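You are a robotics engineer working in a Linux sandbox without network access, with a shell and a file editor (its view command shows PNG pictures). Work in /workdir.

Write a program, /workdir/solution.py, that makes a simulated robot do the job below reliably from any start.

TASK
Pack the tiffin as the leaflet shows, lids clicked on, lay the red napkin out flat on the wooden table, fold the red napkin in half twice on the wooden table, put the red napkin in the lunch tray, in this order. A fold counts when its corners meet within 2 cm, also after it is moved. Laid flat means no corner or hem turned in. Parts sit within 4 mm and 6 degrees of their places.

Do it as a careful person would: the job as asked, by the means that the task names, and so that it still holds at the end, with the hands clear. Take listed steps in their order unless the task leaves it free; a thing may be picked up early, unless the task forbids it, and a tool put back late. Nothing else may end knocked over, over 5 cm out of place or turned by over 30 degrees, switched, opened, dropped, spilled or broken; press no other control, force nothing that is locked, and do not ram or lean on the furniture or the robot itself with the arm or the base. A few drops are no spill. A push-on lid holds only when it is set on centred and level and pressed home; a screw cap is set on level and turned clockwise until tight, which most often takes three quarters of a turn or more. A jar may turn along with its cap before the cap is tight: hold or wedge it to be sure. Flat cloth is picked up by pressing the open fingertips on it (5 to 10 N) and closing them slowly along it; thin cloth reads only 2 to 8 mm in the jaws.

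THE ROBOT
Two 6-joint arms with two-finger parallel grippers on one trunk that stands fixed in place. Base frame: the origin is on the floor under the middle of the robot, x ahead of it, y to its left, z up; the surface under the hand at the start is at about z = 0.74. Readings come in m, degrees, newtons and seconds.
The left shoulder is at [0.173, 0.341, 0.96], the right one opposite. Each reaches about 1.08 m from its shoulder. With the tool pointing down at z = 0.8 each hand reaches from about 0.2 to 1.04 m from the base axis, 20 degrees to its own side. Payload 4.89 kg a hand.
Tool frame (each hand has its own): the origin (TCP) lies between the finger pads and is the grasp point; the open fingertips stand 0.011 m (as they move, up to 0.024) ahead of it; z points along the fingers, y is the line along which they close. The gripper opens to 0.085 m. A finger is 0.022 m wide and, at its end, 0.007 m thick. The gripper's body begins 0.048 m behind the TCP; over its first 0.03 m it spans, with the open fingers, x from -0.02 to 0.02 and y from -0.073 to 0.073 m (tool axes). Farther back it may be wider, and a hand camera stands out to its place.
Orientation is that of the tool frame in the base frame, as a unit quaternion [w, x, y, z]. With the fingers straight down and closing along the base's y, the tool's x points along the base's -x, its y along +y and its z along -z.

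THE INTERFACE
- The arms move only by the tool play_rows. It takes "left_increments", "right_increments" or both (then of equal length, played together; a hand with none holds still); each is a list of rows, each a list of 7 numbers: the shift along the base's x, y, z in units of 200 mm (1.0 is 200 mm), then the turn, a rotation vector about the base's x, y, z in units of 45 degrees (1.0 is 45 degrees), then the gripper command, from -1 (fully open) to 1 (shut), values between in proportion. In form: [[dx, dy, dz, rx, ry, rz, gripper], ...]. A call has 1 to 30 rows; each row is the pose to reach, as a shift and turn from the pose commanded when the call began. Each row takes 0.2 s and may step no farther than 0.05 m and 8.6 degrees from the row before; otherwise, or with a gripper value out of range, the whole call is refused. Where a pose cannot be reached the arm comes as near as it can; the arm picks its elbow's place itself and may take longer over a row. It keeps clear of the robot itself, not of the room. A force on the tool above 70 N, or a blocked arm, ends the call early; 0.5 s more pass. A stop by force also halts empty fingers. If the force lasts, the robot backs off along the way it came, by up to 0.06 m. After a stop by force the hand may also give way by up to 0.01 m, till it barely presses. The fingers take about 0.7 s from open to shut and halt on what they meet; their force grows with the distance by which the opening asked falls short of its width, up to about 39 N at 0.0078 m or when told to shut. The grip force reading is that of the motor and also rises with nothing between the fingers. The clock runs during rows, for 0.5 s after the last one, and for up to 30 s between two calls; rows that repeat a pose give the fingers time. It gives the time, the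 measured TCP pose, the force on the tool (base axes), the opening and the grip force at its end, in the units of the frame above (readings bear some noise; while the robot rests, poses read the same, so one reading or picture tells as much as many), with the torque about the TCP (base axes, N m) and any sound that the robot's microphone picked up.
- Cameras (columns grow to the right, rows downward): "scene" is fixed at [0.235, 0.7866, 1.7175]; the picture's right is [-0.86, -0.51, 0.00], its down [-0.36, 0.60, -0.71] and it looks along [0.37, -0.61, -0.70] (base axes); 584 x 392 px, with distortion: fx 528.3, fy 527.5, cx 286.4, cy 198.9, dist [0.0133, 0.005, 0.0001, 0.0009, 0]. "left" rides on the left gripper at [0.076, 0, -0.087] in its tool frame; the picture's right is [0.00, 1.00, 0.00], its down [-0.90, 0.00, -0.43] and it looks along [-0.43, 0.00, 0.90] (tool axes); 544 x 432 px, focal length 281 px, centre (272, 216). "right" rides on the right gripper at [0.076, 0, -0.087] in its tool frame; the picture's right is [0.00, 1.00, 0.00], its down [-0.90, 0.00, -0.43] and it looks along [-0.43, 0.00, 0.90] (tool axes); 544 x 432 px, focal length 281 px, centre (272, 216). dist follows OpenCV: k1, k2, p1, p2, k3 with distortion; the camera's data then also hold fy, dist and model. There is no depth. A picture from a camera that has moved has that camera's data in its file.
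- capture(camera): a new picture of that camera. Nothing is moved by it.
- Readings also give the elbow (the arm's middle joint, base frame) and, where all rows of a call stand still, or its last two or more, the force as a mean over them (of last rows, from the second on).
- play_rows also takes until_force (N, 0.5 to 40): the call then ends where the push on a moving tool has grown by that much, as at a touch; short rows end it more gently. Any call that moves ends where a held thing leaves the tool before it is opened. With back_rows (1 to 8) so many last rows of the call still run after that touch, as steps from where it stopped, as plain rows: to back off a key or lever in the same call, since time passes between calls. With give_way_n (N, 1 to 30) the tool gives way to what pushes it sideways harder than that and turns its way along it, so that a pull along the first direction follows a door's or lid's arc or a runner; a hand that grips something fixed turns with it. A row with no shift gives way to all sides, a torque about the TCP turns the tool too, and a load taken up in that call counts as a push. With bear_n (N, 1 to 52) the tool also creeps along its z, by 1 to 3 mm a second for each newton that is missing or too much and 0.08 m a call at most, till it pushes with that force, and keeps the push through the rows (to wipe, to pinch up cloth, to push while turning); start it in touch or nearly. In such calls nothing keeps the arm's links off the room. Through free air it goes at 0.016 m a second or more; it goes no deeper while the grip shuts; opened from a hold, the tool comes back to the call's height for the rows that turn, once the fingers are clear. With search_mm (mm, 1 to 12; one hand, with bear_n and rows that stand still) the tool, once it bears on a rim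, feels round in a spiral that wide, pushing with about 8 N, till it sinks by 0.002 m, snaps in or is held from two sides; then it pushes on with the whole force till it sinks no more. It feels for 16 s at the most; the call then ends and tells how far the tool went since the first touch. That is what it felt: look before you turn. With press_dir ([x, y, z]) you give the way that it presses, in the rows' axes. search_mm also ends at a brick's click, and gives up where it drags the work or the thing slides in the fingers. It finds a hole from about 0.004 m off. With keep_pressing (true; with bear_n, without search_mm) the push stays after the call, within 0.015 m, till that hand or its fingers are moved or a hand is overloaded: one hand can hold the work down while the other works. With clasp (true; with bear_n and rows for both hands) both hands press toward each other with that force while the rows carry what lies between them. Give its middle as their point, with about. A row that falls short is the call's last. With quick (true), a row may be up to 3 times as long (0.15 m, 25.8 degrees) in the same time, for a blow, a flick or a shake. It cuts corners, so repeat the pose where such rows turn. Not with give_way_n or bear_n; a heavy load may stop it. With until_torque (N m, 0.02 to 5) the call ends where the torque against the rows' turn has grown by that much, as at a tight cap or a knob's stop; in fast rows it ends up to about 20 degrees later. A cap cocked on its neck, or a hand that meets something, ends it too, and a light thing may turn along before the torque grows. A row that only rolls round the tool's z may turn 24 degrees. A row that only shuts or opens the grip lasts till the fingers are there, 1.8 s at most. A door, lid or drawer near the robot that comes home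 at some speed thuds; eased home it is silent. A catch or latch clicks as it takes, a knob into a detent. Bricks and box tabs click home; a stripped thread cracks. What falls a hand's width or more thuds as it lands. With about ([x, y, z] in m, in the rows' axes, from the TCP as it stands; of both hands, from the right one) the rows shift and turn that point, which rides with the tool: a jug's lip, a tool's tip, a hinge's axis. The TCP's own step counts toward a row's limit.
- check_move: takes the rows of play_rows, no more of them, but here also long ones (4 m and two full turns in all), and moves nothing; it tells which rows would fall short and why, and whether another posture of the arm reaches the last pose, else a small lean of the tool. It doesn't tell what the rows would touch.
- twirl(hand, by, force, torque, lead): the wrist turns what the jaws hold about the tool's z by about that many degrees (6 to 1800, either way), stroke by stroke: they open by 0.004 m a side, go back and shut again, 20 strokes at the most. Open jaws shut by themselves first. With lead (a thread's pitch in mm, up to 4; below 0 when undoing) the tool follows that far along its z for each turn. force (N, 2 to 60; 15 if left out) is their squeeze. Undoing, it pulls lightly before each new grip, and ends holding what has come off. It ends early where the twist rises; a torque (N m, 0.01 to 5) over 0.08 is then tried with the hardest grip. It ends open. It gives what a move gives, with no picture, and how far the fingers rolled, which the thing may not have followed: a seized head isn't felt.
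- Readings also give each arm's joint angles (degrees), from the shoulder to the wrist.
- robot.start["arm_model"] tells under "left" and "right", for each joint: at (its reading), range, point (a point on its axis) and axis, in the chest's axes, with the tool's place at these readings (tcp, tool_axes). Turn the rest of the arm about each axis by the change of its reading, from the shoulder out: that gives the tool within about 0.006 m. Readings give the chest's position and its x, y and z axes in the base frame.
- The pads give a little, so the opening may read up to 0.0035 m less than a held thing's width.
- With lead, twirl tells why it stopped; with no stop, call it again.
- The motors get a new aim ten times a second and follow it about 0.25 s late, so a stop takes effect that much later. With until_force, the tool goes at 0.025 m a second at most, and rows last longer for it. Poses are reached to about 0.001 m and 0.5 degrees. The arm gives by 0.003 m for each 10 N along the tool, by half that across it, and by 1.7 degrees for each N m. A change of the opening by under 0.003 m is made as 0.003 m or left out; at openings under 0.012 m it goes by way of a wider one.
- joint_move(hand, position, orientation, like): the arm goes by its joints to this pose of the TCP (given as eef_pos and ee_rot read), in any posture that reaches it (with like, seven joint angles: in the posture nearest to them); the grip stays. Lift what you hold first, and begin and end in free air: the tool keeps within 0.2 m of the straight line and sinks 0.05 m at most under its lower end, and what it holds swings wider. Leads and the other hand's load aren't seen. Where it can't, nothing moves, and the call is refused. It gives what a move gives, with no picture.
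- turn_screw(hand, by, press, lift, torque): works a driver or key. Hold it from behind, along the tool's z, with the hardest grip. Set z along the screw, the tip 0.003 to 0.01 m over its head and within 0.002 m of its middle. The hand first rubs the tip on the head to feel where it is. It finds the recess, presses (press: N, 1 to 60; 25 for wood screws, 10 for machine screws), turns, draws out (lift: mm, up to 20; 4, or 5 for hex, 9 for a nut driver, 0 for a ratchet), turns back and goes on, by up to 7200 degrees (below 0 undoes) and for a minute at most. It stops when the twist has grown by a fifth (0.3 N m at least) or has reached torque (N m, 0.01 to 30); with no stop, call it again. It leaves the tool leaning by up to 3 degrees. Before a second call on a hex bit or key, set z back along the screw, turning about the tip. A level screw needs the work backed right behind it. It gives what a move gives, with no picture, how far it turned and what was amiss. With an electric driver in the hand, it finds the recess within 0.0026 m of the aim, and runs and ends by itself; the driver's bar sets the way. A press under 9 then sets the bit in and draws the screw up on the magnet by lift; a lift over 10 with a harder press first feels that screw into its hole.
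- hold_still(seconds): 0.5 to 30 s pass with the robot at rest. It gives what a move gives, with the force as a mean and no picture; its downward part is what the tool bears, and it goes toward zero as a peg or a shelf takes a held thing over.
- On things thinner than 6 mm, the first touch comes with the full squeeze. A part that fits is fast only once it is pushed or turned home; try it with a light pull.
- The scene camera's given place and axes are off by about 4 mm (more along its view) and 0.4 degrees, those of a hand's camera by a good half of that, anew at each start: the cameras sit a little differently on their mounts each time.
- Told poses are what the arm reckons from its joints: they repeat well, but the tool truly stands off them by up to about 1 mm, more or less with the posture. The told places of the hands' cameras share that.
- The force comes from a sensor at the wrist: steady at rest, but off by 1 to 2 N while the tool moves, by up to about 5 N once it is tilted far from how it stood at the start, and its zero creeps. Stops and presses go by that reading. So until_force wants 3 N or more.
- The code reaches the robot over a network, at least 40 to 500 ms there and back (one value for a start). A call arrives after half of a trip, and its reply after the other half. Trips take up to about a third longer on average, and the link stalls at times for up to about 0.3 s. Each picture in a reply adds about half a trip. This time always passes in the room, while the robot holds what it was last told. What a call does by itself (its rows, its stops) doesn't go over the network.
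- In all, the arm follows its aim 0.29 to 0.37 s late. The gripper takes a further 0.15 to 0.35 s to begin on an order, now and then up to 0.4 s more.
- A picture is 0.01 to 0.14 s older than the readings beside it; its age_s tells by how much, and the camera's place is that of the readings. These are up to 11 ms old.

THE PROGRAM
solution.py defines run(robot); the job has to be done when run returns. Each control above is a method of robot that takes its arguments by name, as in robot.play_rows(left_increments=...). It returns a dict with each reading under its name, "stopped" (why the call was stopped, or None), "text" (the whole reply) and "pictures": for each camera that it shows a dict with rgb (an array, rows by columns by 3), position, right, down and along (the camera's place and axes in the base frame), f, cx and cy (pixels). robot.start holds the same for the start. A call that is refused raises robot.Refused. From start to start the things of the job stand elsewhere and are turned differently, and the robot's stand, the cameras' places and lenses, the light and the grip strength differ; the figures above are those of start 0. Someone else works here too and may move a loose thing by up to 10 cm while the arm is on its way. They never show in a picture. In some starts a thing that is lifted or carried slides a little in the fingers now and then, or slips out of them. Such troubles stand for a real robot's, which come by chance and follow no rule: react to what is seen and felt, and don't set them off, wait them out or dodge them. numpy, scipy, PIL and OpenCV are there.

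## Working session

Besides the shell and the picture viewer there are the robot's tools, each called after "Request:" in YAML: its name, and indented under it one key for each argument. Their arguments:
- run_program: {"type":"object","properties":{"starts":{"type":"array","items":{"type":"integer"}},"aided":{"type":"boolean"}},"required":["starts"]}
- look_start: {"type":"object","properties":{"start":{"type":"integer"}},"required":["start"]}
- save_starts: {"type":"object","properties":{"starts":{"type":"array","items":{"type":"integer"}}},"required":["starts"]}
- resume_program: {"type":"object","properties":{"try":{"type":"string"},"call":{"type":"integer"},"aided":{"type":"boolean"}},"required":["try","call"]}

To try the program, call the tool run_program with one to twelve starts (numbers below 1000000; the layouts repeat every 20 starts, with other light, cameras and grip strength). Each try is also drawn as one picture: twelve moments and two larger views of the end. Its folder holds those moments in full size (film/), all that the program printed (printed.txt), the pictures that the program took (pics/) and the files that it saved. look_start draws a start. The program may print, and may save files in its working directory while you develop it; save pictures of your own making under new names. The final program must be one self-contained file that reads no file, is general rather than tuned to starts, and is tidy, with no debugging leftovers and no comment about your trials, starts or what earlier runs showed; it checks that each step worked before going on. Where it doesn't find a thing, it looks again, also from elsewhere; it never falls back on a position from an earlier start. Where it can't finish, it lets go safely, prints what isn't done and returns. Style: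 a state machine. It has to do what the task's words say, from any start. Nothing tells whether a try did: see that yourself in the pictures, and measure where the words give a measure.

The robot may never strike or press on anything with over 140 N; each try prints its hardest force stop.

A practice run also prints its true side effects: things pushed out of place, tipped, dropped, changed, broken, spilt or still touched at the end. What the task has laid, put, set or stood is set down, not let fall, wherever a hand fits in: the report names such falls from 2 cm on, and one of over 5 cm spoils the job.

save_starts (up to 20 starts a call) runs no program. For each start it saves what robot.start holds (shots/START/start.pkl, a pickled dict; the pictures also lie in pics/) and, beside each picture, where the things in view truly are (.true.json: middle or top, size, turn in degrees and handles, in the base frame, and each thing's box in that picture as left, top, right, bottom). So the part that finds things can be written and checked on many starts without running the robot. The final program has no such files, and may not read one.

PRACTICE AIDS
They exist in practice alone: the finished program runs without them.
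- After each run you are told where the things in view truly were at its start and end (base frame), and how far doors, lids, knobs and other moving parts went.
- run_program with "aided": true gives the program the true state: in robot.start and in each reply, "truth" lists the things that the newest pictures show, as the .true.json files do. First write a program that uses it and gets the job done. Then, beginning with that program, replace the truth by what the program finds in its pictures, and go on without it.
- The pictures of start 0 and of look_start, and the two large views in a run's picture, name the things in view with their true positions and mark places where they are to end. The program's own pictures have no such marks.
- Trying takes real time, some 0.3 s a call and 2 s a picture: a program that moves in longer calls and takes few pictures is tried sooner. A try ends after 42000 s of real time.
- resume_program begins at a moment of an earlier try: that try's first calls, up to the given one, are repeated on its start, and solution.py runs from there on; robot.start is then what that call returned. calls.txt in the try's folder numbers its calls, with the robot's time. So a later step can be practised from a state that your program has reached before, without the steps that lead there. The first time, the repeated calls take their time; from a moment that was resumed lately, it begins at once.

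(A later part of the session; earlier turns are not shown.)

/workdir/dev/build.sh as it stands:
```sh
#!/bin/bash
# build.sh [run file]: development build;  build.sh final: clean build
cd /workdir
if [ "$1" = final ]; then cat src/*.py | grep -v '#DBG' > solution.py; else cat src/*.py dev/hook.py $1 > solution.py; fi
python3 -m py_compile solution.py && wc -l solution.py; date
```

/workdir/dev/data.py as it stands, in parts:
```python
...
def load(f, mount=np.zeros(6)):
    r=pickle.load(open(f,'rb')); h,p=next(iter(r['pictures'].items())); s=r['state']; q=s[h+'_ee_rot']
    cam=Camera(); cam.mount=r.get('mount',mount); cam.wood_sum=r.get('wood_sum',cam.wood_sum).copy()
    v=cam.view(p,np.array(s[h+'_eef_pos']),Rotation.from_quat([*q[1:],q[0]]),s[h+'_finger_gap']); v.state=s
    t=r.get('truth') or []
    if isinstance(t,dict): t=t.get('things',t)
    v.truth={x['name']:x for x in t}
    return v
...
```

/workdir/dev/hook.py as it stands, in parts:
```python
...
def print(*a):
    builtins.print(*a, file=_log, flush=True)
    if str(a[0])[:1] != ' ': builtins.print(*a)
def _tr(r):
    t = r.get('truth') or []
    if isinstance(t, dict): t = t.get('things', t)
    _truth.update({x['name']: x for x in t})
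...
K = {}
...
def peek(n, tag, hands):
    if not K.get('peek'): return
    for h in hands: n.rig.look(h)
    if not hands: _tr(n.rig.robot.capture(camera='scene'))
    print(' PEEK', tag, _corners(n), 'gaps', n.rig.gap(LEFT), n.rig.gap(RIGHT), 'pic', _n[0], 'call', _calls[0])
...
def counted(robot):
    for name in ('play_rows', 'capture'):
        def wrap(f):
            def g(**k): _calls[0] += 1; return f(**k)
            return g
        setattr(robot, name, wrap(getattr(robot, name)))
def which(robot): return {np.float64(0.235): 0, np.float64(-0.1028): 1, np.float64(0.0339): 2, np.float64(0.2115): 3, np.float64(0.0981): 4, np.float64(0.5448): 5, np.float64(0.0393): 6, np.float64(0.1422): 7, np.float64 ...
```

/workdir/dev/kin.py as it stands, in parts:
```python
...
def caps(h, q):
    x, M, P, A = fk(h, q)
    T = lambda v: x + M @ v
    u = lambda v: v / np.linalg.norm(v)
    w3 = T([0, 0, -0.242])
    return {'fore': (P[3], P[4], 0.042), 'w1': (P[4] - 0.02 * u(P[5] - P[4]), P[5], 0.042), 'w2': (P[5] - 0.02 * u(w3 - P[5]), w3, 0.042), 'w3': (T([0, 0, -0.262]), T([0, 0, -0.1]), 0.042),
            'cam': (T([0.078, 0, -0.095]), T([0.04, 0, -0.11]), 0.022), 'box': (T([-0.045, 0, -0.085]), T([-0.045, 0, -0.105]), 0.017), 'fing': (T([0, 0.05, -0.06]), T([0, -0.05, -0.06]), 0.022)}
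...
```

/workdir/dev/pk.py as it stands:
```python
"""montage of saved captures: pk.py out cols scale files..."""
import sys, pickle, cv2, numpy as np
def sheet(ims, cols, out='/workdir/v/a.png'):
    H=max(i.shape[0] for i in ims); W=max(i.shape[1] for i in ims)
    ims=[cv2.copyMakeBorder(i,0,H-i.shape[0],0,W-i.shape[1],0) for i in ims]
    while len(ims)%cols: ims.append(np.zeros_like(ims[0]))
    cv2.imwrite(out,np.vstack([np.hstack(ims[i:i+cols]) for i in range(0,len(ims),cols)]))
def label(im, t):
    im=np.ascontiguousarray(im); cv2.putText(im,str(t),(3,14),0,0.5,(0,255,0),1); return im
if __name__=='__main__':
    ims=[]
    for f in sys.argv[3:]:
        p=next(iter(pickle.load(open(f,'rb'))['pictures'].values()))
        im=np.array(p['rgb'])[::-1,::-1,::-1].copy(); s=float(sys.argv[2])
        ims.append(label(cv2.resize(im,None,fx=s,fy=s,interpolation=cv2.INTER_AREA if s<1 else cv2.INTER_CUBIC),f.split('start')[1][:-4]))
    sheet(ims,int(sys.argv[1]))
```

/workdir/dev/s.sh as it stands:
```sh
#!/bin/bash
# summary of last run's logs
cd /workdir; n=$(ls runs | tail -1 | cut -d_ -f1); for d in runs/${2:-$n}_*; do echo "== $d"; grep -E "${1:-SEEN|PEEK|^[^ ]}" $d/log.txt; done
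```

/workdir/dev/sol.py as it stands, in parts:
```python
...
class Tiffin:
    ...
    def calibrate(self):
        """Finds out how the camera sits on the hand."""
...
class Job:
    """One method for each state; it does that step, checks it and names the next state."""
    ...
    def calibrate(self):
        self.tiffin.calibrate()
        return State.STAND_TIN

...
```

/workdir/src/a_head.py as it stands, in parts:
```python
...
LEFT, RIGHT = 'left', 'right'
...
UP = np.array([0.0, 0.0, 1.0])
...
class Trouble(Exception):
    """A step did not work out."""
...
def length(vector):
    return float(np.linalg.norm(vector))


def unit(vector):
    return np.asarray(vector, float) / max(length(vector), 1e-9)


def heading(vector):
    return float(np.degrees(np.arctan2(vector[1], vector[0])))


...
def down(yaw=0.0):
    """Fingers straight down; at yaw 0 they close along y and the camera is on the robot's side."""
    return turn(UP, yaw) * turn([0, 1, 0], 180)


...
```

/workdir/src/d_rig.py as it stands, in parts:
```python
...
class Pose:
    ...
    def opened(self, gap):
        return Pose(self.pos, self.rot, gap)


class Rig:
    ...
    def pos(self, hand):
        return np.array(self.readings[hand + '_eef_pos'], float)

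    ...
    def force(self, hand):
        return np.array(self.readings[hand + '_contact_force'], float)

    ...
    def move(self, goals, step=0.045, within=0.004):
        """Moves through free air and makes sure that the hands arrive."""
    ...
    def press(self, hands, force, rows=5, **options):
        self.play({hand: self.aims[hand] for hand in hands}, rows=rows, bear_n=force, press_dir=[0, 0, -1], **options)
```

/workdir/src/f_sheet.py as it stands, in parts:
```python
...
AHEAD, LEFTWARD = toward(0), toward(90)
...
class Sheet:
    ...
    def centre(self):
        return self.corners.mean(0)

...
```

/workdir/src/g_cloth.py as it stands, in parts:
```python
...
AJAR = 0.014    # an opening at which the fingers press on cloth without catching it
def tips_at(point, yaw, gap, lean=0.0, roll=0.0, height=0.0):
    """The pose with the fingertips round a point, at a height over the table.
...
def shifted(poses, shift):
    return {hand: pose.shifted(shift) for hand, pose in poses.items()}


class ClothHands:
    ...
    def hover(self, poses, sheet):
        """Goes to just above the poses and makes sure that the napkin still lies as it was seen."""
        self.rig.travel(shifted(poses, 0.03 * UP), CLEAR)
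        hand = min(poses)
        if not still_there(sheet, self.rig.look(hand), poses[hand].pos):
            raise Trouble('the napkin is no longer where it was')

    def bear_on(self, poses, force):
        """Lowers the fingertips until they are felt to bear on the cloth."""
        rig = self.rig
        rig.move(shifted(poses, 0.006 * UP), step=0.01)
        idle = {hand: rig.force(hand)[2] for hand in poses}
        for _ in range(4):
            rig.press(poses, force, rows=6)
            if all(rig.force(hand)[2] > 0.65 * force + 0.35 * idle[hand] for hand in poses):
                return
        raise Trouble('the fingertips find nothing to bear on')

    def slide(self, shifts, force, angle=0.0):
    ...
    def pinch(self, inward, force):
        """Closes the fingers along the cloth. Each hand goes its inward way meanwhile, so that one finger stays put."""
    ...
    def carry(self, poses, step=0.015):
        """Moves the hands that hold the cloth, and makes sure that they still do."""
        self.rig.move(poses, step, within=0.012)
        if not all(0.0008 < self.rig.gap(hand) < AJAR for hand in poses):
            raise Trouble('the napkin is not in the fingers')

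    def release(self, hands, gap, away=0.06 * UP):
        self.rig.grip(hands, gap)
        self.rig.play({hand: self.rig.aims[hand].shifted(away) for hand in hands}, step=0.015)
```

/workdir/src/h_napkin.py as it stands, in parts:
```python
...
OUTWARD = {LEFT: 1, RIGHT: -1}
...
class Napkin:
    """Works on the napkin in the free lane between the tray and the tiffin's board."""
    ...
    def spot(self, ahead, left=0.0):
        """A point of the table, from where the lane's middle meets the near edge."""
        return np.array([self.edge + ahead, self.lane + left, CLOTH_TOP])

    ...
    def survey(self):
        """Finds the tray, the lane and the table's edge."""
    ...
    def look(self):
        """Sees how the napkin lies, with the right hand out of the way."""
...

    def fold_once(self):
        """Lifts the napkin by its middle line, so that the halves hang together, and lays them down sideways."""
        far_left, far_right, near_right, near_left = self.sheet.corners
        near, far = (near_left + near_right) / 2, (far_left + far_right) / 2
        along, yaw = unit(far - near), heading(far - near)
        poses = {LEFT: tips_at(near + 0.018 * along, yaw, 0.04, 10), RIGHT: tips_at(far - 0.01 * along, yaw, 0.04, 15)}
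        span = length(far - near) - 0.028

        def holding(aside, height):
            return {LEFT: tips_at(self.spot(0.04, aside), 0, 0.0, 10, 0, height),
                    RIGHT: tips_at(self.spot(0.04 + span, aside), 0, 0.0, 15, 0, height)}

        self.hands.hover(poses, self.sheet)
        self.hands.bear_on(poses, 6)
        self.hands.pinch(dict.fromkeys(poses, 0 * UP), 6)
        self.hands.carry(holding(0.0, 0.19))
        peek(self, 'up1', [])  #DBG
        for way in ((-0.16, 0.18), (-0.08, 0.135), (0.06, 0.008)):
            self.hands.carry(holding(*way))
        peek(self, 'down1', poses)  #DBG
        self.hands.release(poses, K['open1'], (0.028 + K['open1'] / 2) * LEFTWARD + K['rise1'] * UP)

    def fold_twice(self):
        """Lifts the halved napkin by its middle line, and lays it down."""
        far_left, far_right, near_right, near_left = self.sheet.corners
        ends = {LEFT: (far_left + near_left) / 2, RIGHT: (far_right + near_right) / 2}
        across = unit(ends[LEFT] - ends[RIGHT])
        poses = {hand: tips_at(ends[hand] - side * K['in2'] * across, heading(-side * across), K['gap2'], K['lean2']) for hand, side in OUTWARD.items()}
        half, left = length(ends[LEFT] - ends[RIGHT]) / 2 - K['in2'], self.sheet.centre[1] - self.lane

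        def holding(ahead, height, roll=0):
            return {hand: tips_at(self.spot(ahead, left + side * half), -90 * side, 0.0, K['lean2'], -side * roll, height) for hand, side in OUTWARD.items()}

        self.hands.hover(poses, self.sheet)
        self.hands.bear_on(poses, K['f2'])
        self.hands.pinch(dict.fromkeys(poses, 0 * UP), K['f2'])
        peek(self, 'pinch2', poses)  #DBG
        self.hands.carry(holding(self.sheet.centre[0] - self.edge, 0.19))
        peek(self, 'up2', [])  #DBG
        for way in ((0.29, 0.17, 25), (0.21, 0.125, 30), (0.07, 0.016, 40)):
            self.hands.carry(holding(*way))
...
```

```bash
cd /workdir && cat > dev/crops.py <<'E'
"""crops.py cols scale x0 y0 x1 y1 caps... (crop in the upright picture)"""
import sys, pickle, cv2, numpy as np
from pk import sheet, label
x0,y0,x1,y1=map(int,sys.argv[3:7]); s=float(sys.argv[2]); ims=[]
for f in sys.argv[7:]:
    p=next(iter(pickle.load(open(f,'rb'))['pictures'].values()))
    im=np.array(p['rgb'])[y0:y1,x0:x1,::-1].copy()
    ims.append(label(cv2.resize(im,None,fx=s,fy=s,interpolation=cv2.INTER_AREA if s<1 else cv2.INTER_CUBIC),f.split('start')[1][:-4]))
sheet(ims,int(sys.argv[1]))
E
python3 dev/crops.py 3 2 150 200 400 400 runs/046_start0/cap_035.pkl runs/046_start1/cap_035.pkl runs/046_start7/cap_036.pkl runs/046_start0/cap_037.pkl runs/046_start1/cap_037.pkl runs/046_start7/cap_038.pkl; dev/s.sh "PEEK (up2|pinch2)|^ K" 045 | cut -c1-150 | head -50
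```

```text
== runs/045_start0
 K {'way': -1, 'drift': 0.025, 'roll1': 40, 'h1': 0.012, 'rise1': 0.01, 'roll2': 40, 'h2': 0.016, 'rise2': 0.01}
 PEEK pinch2 337,115,1 339,109,1 57,113,1 65,107,7 top 34 open 0.41 PAIRS 6 12 gaps 0.0739 0.0035 pic 32 call 95
 PEEK up2 232,101,50 227,93,48 195,68,13 191,90,45 top 220 open 0.06 SPREAD 62 gaps 0.0026 0.0035 pic 32 call 98
== runs/045_start1
 K {'drift': 0.025}
 PEEK pinch2 343,-84,1 333,-80,2 48,-77,1 51,-71,1 top 31 open 0.41 PAIRS 11 7 gaps 0.0808 0.0825 pic 32 call 95
 PEEK up2 200,-82,29 201,-85,43 175,-79,40 192,-70,34 top 216 open 0.05 SPREAD 27 gaps 0.0024 0.0027 pic 32 call 98
== runs/045_start2
 K {'pull': 0.015, 'h1': 0.008, 'f2': 32, 'h2': 0.015}
 PEEK pinch2 355,-91,1 354,-90,2 56,-104,2 55,-98,1 top 30 open 0.42 PAIRS 2 6 gaps 0.088 0.088 pic 35 call 109
== runs/045_start4
 K {'pull': 0.008, 'f2': 10, 'roll1': 40, 'h1': 0.012, 'rise1': 0.01}
== runs/045_start5
 K {'way': -1, 'gap2': 0.06, 'roll1': 40, 'h1': 0.012, 'rise1': 0.01, 'roll2': 40, 'h2': 0.016, 'rise2': 0.01}
== runs/045_start9
 K {'pull': 0.008, 'way': -1, 'roll2': 40, 'h2': 0.016, 'rise2': 0.01}
 PEEK pinch2 348,83,2 348,86,1 48,103,1 57,99,6 top 31 open 0.43 PAIRS 3 11 gaps 0.0881 0.0881 pic 38 call 115
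 PEEK up2 208,96,36 206,95,35 177,100,34 168,93,45 top 211 open 0.06 SPREAD 41 gaps 0.0023 0.0026 pic 38 call 118
```

View /workdir/v/a.png

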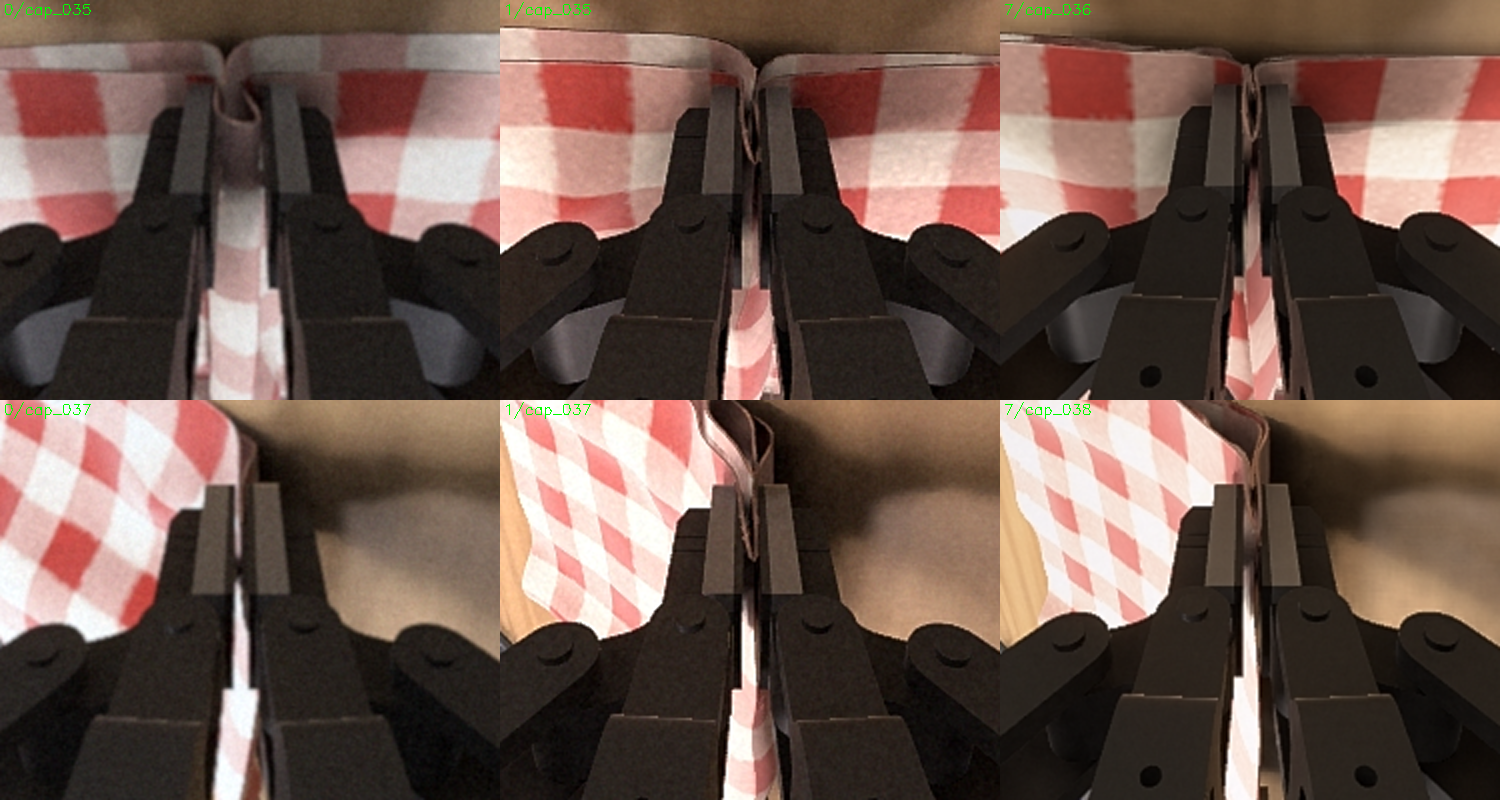

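```bash
cd /workdir && cat dev/kin.py; for s in 0 4 5; do echo == $s; grep -E "SEEN|PEEK (up1|down1)|^[^ ]" runs/045_start$s/log.txt | tail -n +4 | sed 's/.*| TRUE/SEEN/' | cut -c1-170; done; python3 - <<'E'
import json,glob
for s in range(20):
    t=json.load(open(glob.glob(f'/workdir/shots/{s}/pics/*scene.true.json')[0]))
    t=t.get('things',t) if isinstance(t,dict) else t
    d={x['name']:x for x in t}
    n=d['red napkin']['own_corners']; tr=d['lunch tray']
    print(s, 'edge %.3f'%(n[2][0]-0.068),'mid %.3f'%((n[0][1]+n[1][1])/2), 'tray', tr.get('centre'))
E
```

```text
import numpy as np, pickle
from base import *
S = pickle.load(open('/workdir/shots/19/start.pkl', 'rb'))
def fk(h, q):
    m = S['arm_model'][h]; R = np.eye(3); t = np.array([0, 0, 0.96]); pts = []; axs = []
    for a, p, at, qi in zip(m['axis'], m['point'], m['at'], q):
        pts.append(R @ p + t); axs.append(R @ a)
        Rj = Rot.from_rotvec(np.array(a) * (qi - at), degrees=True).as_matrix()
        t = t + R @ (p - Rj @ p); R = R @ Rj
    return R @ m['tcp'] + t, R @ np.array(m['tool_axes']).T, np.array(pts), np.array(axs)
def ik(h, p, R):
    m = S['arm_model'][h]; q = np.array(m['at'], float); R = R.as_matrix()
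    for i in range(200):
        x, M, pts, axs = fk(h, q)
        e = np.r_[p - x, 0.2 * Rot.from_matrix(R @ M.T).as_rotvec()]
        if np.linalg.norm(e) < 1e-4: break
        J = np.vstack([np.cross(axs, x - pts).T, 0.2 * axs.T])
        dq = np.degrees(J.T @ np.linalg.solve(J @ J.T + 1e-3 * np.eye(6), e))
        q += dq * min(1, 15 / np.abs(dq).max()); q[3] = max(q[3], 2)
    return q, np.linalg.norm(e)
def caps(h, q):
    x, M, P, A = fk(h, q)
    T = lambda v: x + M @ v
    u = lambda v: v / np.linalg.norm(v)
    w3 = T([0, 0, -0.242])
    return {'fore': (P[3], P[4], 0.042), 'w1': (P[4] - 0.02 * u(P[5] - P[4]), P[5], 0.042), 'w2': (P[5] - 0.02 * u(w3 - P[5]), w3, 0.042), 'w3': (T([0, 0, -0.262]), T([0, 0, -0.1]), 0.042),
            'cam': (T([0.078, 0, -0.095]), T([0.04, 0, -0.11]), 0.022), 'box': (T([-0.045, 0, -0.085]), T([-0.045, 0, -0.105]), 0.017), 'fing': (T([0, 0.05, -0.06]), T([0, -0.05, -0.06]), 0.022)}
def segd(a, b):
    t = np.linspace(0, 1, 25)[:, None]
    A = a[0] + t * (a[1] - a[0]); B = b[0] + t * (b[1] - b[0])
    return np.linalg.norm(A[:, None] - B[None], axis=2).min() - a[2] - b[2]
def pair(pl, Rl, pr, Rr):
    ql, el = ik('left', tip(pl, Rl), Rl); qr, er = ik('right', tip(pr, Rr), Rr)
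    cl, cr = caps('left', ql), caps('right', qr)
    d = min((segd(a, b), i, j) for i, a in cl.items() for j, b in cr.items())
    return 'err %.3f %.3f elbow %.0f %.0f j6 %.0f %.0f clear %.3f %s %s' % (el, er, ql[3], qr[3], ql[6], qr[6], *d)
== 0
 PEEK up1 378,0,26 372,-1,29 20,-14,26 24,9,31 top 204 open 0.07 PAIRS 7 24 gaps 0.0019 0.0019 pic 25 call 75
 PEEK down1 376,104,1 374,99,1 20,102,1 25,98,8 top 25 open 0.5 PAIRS 5 9 gaps 0.0019 0.0019 pic 27 call 79
SEEN 376,104,1 374,99,1 20,102,1 25,98,8 top 14 open 0.5 PAIRS 5 9 pic 29 call 86
SEEN 224,112,1 223,106,1 256,69,1 218,93,1 top 22 open 0.28 SPREAD 54 pic 36 call 110
== 4
SEEN 376,175,1 384,-177,1 26,-187,1 20,167,9 top 9 open 1.0 DIAG 3 pic 27 call 80
fold_once the napkin is not in the fingers
== 5
 PEEK up1 378,5,29 370,5,27 13,-2,32 27,26,33 top 204 open 0.09 PAIRS 8 31 gaps 0.0019 0.0019 pic 28 call 81
fold_once a hand cannot get to where it should
0 edge 0.501 mid 0.001 tray [0.665, -0.324, 0.749]
1 edge 0.401 mid -0.148 tray [0.591, -0.473, 0.749]
2 edge 0.451 mid -0.099 tray [0.641, -0.423, 0.749]
3 edge 0.401 mid -0.099 tray [0.591, -0.423, 0.749]
4 edge 0.551 mid -0.099 tray None
5 edge 0.551 mid 0.001 tray [0.741, -0.323, 0.749]
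6 edge 0.451 mid -0.049 tray [0.641, -0.373, 0.749]
7 edge 0.451 mid -0.099 tray [0.619, -0.427, 0.749]
8 edge 0.451 mid -0.099 tray [0.641, -0.423, 0.749]
9 edge 0.351 mid 0.051 tray [0.541, -0.273, 0.749]
10 edge 0.501 mid 0.001 tray [0.691, -0.323, 0.749]
11 edge 0.401 mid -0.049 tray [0.591, -0.373, 0.749]
12 edge 0.451 mid 0.051 tray [0.641, -0.273, 0.749]
13 edge 0.401 mid -0.049 tray [0.577, -0.373, 0.749]
14 edge 0.501 mid 0.001 tray [0.691, -0.323, 0.749]
15 edge 0.401 mid -0.099 tray [0.591, -0.423, 0.749]
16 edge 0.501 mid -0.099 tray [0.691, -0.423, 0.749]
17 edge 0.501 mid 0.001 tray [0.691, -0.323, 0.749]
18 edge 0.451 mid -0.049 tray [0.641, -0.373, 0.749]
19 edge 0.401 mid -0.099 tray [0.591, -0.423, 0.749]
```

```bash
cd /workdir && python3 - <<'E'
import re
s=open('src/h_napkin.py').read()
i=s.index('    def fold_once')
s=s[:i]+'''    def fold_once(self):
        """Lifts the napkin by its middle line, so that the halves hang together, and lays them down to the right."""
        far_left, far_right, near_right, near_left = self.sheet.corners
        near, far = (near_left + near_right) / 2, (far_left + far_right) / 2
        along, yaw = unit(far - near), heading(far - near)
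        poses = {LEFT: tips_at(near + 0.018 * along, yaw, 0.04, 10), RIGHT: tips_at(far - 0.01 * along, yaw, 0.04, 15)}
        span = length(far - near) - 0.028

        def holding(aside, height, roll):
            return {LEFT: tips_at(self.spot(0.035, aside), 0, 0.0, 10, -roll, height),
                    RIGHT: tips_at(self.spot(0.035 + span, aside), 0, 0.0, 18, -roll, height)}

        self.hands.hover(poses, self.sheet)
        self.hands.bear_on(poses, 6)
        self.hands.pinch(dict.fromkeys(poses, 0 * UP), 6)
        self.hands.carry(holding(0.0, 0.19, 20))
        peek(self, 'up1', [])  #DBG
        for way in ((0.1, 0.175, 30), (0.03, 0.13, 32), (-0.1, 0.012, 40)):
            self.hands.carry(holding(*way))
        peek(self, 'down1', [])  #DBG
        self.hands.release(poses, AJAR, -0.04 * LEFTWARD + 0.015 * UP)
        self.rig.move({hand: pose.opened(AJAR) for hand, pose in holding(-0.14, 0.09, 10).items()}, within=0.03)

    def fold_twice(self):
        """Lifts the halved napkin by its middle line, and lays it down."""
        far_left, far_right, near_right, near_left = self.sheet.corners
        ends = {LEFT: (far_left + near_left) / 2, RIGHT: (far_right + near_right) / 2}
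        across = unit(ends[LEFT] - ends[RIGHT])
        scoop = K.get('scoop')
        inset, lean = {LEFT: K['in2'], RIGHT: 0.016}, {LEFT: K['lean2'], RIGHT: 14}
        poses = {hand: tips_at(ends[hand] - side * inset[hand] * across, heading(-side * across), K['gap2'], lean[hand]) for hand, side in OUTWARD.items()}
        inward = dict.fromkeys(poses, 0 * UP)
        if scoop:
            poses[LEFT] = tips_at(ends[LEFT] - 0.014 * across, heading(across) - 90, 0.042, 0, 2)
            inward[LEFT], inset[LEFT] = -across, 0.033
        half, left = length(ends[LEFT] - ends[RIGHT]) / 2, self.sheet.centre[1] - self.lane

        def holding(ahead, height, roll=0):
            P = {hand: tips_at(self.spot(ahead, left + side * (half - inset[hand])), -90 * side, 0.0, lean[hand], -side * roll, height) for hand, side in OUTWARD.items()}
            if scoop:
                P[LEFT] = tips_at(self.spot(ahead, left + half - inset[LEFT]), 0, 0.0, roll * 0.6, 2, height)
            return P

        self.hands.hover(poses, self.sheet)
        for group in ([RIGHT], [LEFT]) if K['seq'] else ([LEFT, RIGHT],):
            self.hands.bear_on({hand: poses[hand] for hand in group}, K['f2'])
            self.hands.pinch({hand: inward[hand] for hand in group}, K['f2'])
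            if group == [RIGHT]:
                self.hands.carry({RIGHT: self.rig.aims[RIGHT].shifted(K['seq'] * UP + K['seq'] ** 2 / 0.2 * across)})
            peek(self, 'pinch2', [LEFT])  #DBG
        self.hands.carry(holding(self.sheet.centre[0] - self.edge, 0.19))
        peek(self, 'up2', [])  #DBG
        for way in ((0.29, 0.17, 25), (0.21, 0.125, 30), (0.07, 0.016, 40)):
            self.hands.carry(holding(*way))
        peek(self, 'down2', [LEFT])  #DBG
        self.hands.release(poses, 0.02, -0.05 * AHEAD + 0.01 * UP)
        self.rig.move({hand: pose.opened(AJAR) for hand, pose in holding(0.04, 0.08).items()}, within=0.03)


'''
open('src/h_napkin.py','w').write(s)
s=open('src/g_cloth.py').read()
s=s.replace("rig.force(hand)[2] > 0.65 * force + 0.35 * idle[hand]","rig.force(hand)[2] > (force + idle[hand]) / 2")
open('src/g_cloth.py','w').write(s)
E
grep -B14 "nothing to bear" runs/046_start9/log.txt | cut -c1-200
cat > dev/x.py <<'E'
def run(robot):
    counted(robot); _tr(robot.start); K['peek'] = 1; i = which(robot)
    K.update(in2=0.009, lean2=0, gap2=0.04, f2=8, seq=0)
    v = [dict(seq=0.02), dict(), dict(seq=0.02, gap2=0.07, f2=7), dict(gap2=0.07, f2=7), dict(scoop=1), dict(seq=0.01, in2=0.018)][i % 6]
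    K.update(v); print(' K', v)
    job = Job(robot); job.survey(); job.calibrate()
    print(' MOUNT', job.rig.cameras[LEFT].mount.round(5).tolist())
    n = Napkin(job.rig, job.tiffin); n.survey()
    try:
        for step in (n.spread, n.shake_out, n.square_up, n.fold_once, n.fold_twice):
            n.look()
            if step != n.square_up or abs(n.sheet.skew) > 0.004: step()
        n.look()
    except Trouble as e: print(step.__name__, e)
E
cat > dev/s.sh <<'E'
#!/bin/bash
# summary of last run's logs
cd /workdir; n=$(ls runs | tail -1 | cut -d_ -f1); for d in $(ls -dv runs/${2:-$n}_*); do echo "== $d"; grep -E "${1:-SEEN|PEEK|^[^ ]}" $d/log.txt; done
E
dev/build.sh dev/x.py
```

```text
      t=101.6 l p=[0.4203, 0.1992, 0.7962] e=[ 0.2  0.2 -0.3] F=[0.6, -0.6, 0.7] g=0.0145/0.1    
      t=101.6 r p=[0.701, -0.1046, 0.7964] e=[ 1.  -0.6 -0.1] F=[0.7, -1.3, 0.2] g=0.0145/0.2    
  pic 25 left
  likeness 0.96 [ 2.4 -2.4]
      t=103.1 l p=[0.4206, 0.1995, 0.7723] e=[ 0.5  0.5 -0.2] F=[1.7, -0.1, 0.2] g=0.0145/0.0    
      t=103.1 r p=[0.7013, -0.1045, 0.7725] e=[ 1.3 -0.5 -0. ] F=[0.8, -0.2, 0.7] g=0.0145/0.1    
      t=105.0 l p=[0.4206, 0.1993, 0.7658] e=[ 0.5  0.3 -6.7] F=[-4.6, 0.5, 21.1] g=0.0145/0.2 {'bear_n': 5}   
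      t=105.0 r p=[0.7009, -0.1041, 0.7666] e=[ 0.9 -0.1 -5.9] F=[1.1, -0.8, 3.3] g=0.0145/0.3 {'bear_n': 5}   
      t=106.9 l p=[0.4198, 0.1989, 0.7662] e=[-0.8 -0.4  0.4] F=[1.2, -0.2, -0.1] g=0.0145/0.1 {'bear_n': 5}   
      t=106.9 r p=[0.701, -0.1041, 0.7666] e=[0.1 0.  0. ] F=[0.8, -0.4, 4.1] g=0.0145/0.3 {'bear_n': 5}   
      t=108.9 l p=[0.4198, 0.1989, 0.7663] e=[0.  0.  0.1] F=[1.8, 0.5, 1.4] g=0.0145/0.0 {'bear_n': 5}   
      t=108.9 r p=[0.701, -0.1041, 0.7666] e=[0. 0. 0.] F=[0.1, -1.6, 5.1] g=0.0145/0.5 {'bear_n': 5}   
      t=110.8 l p=[0.4197, 0.1989, 0.7663] e=[-0.1  0.   0. ] F=[0.8, -0.4, 1.4] g=0.0145/0.0 {'bear_n': 5}   
      t=110.8 r p=[0.7011, -0.1041, 0.7665] e=[ 0.1  0.  -0.1] F=[-0.7, -1.1, 7.7] g=0.0145/0.1 {'bear_n': 5}   
square_up the fingertips find nothing to bear on
1462 solution.py
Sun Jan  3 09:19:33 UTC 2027
```

```bash
cd /workdir && python3 - <<'E'
s=open('src/g_cloth.py').read()
a=s.index("        for _ in range(4):\n            rig.press"); b=s.index("        raise Trouble('the fingertips find")
s=s[:a]+'''        for _ in range(4):
            heights = {hand: rig.pos(hand)[2] for hand in poses}
            rig.press(poses, force, rows=6)
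            if all(rig.force(hand)[2] > 0.65 * force + 0.35 * idle[hand] or rig.pos(hand)[2] > heights[hand] - 0.0003 for hand in poses):
                return
'''+s[b:]
open('src/g_cloth.py','w').write(s)
E
dev/build.sh dev/x.py
```

```text
1463 solution.py
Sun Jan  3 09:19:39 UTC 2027
```

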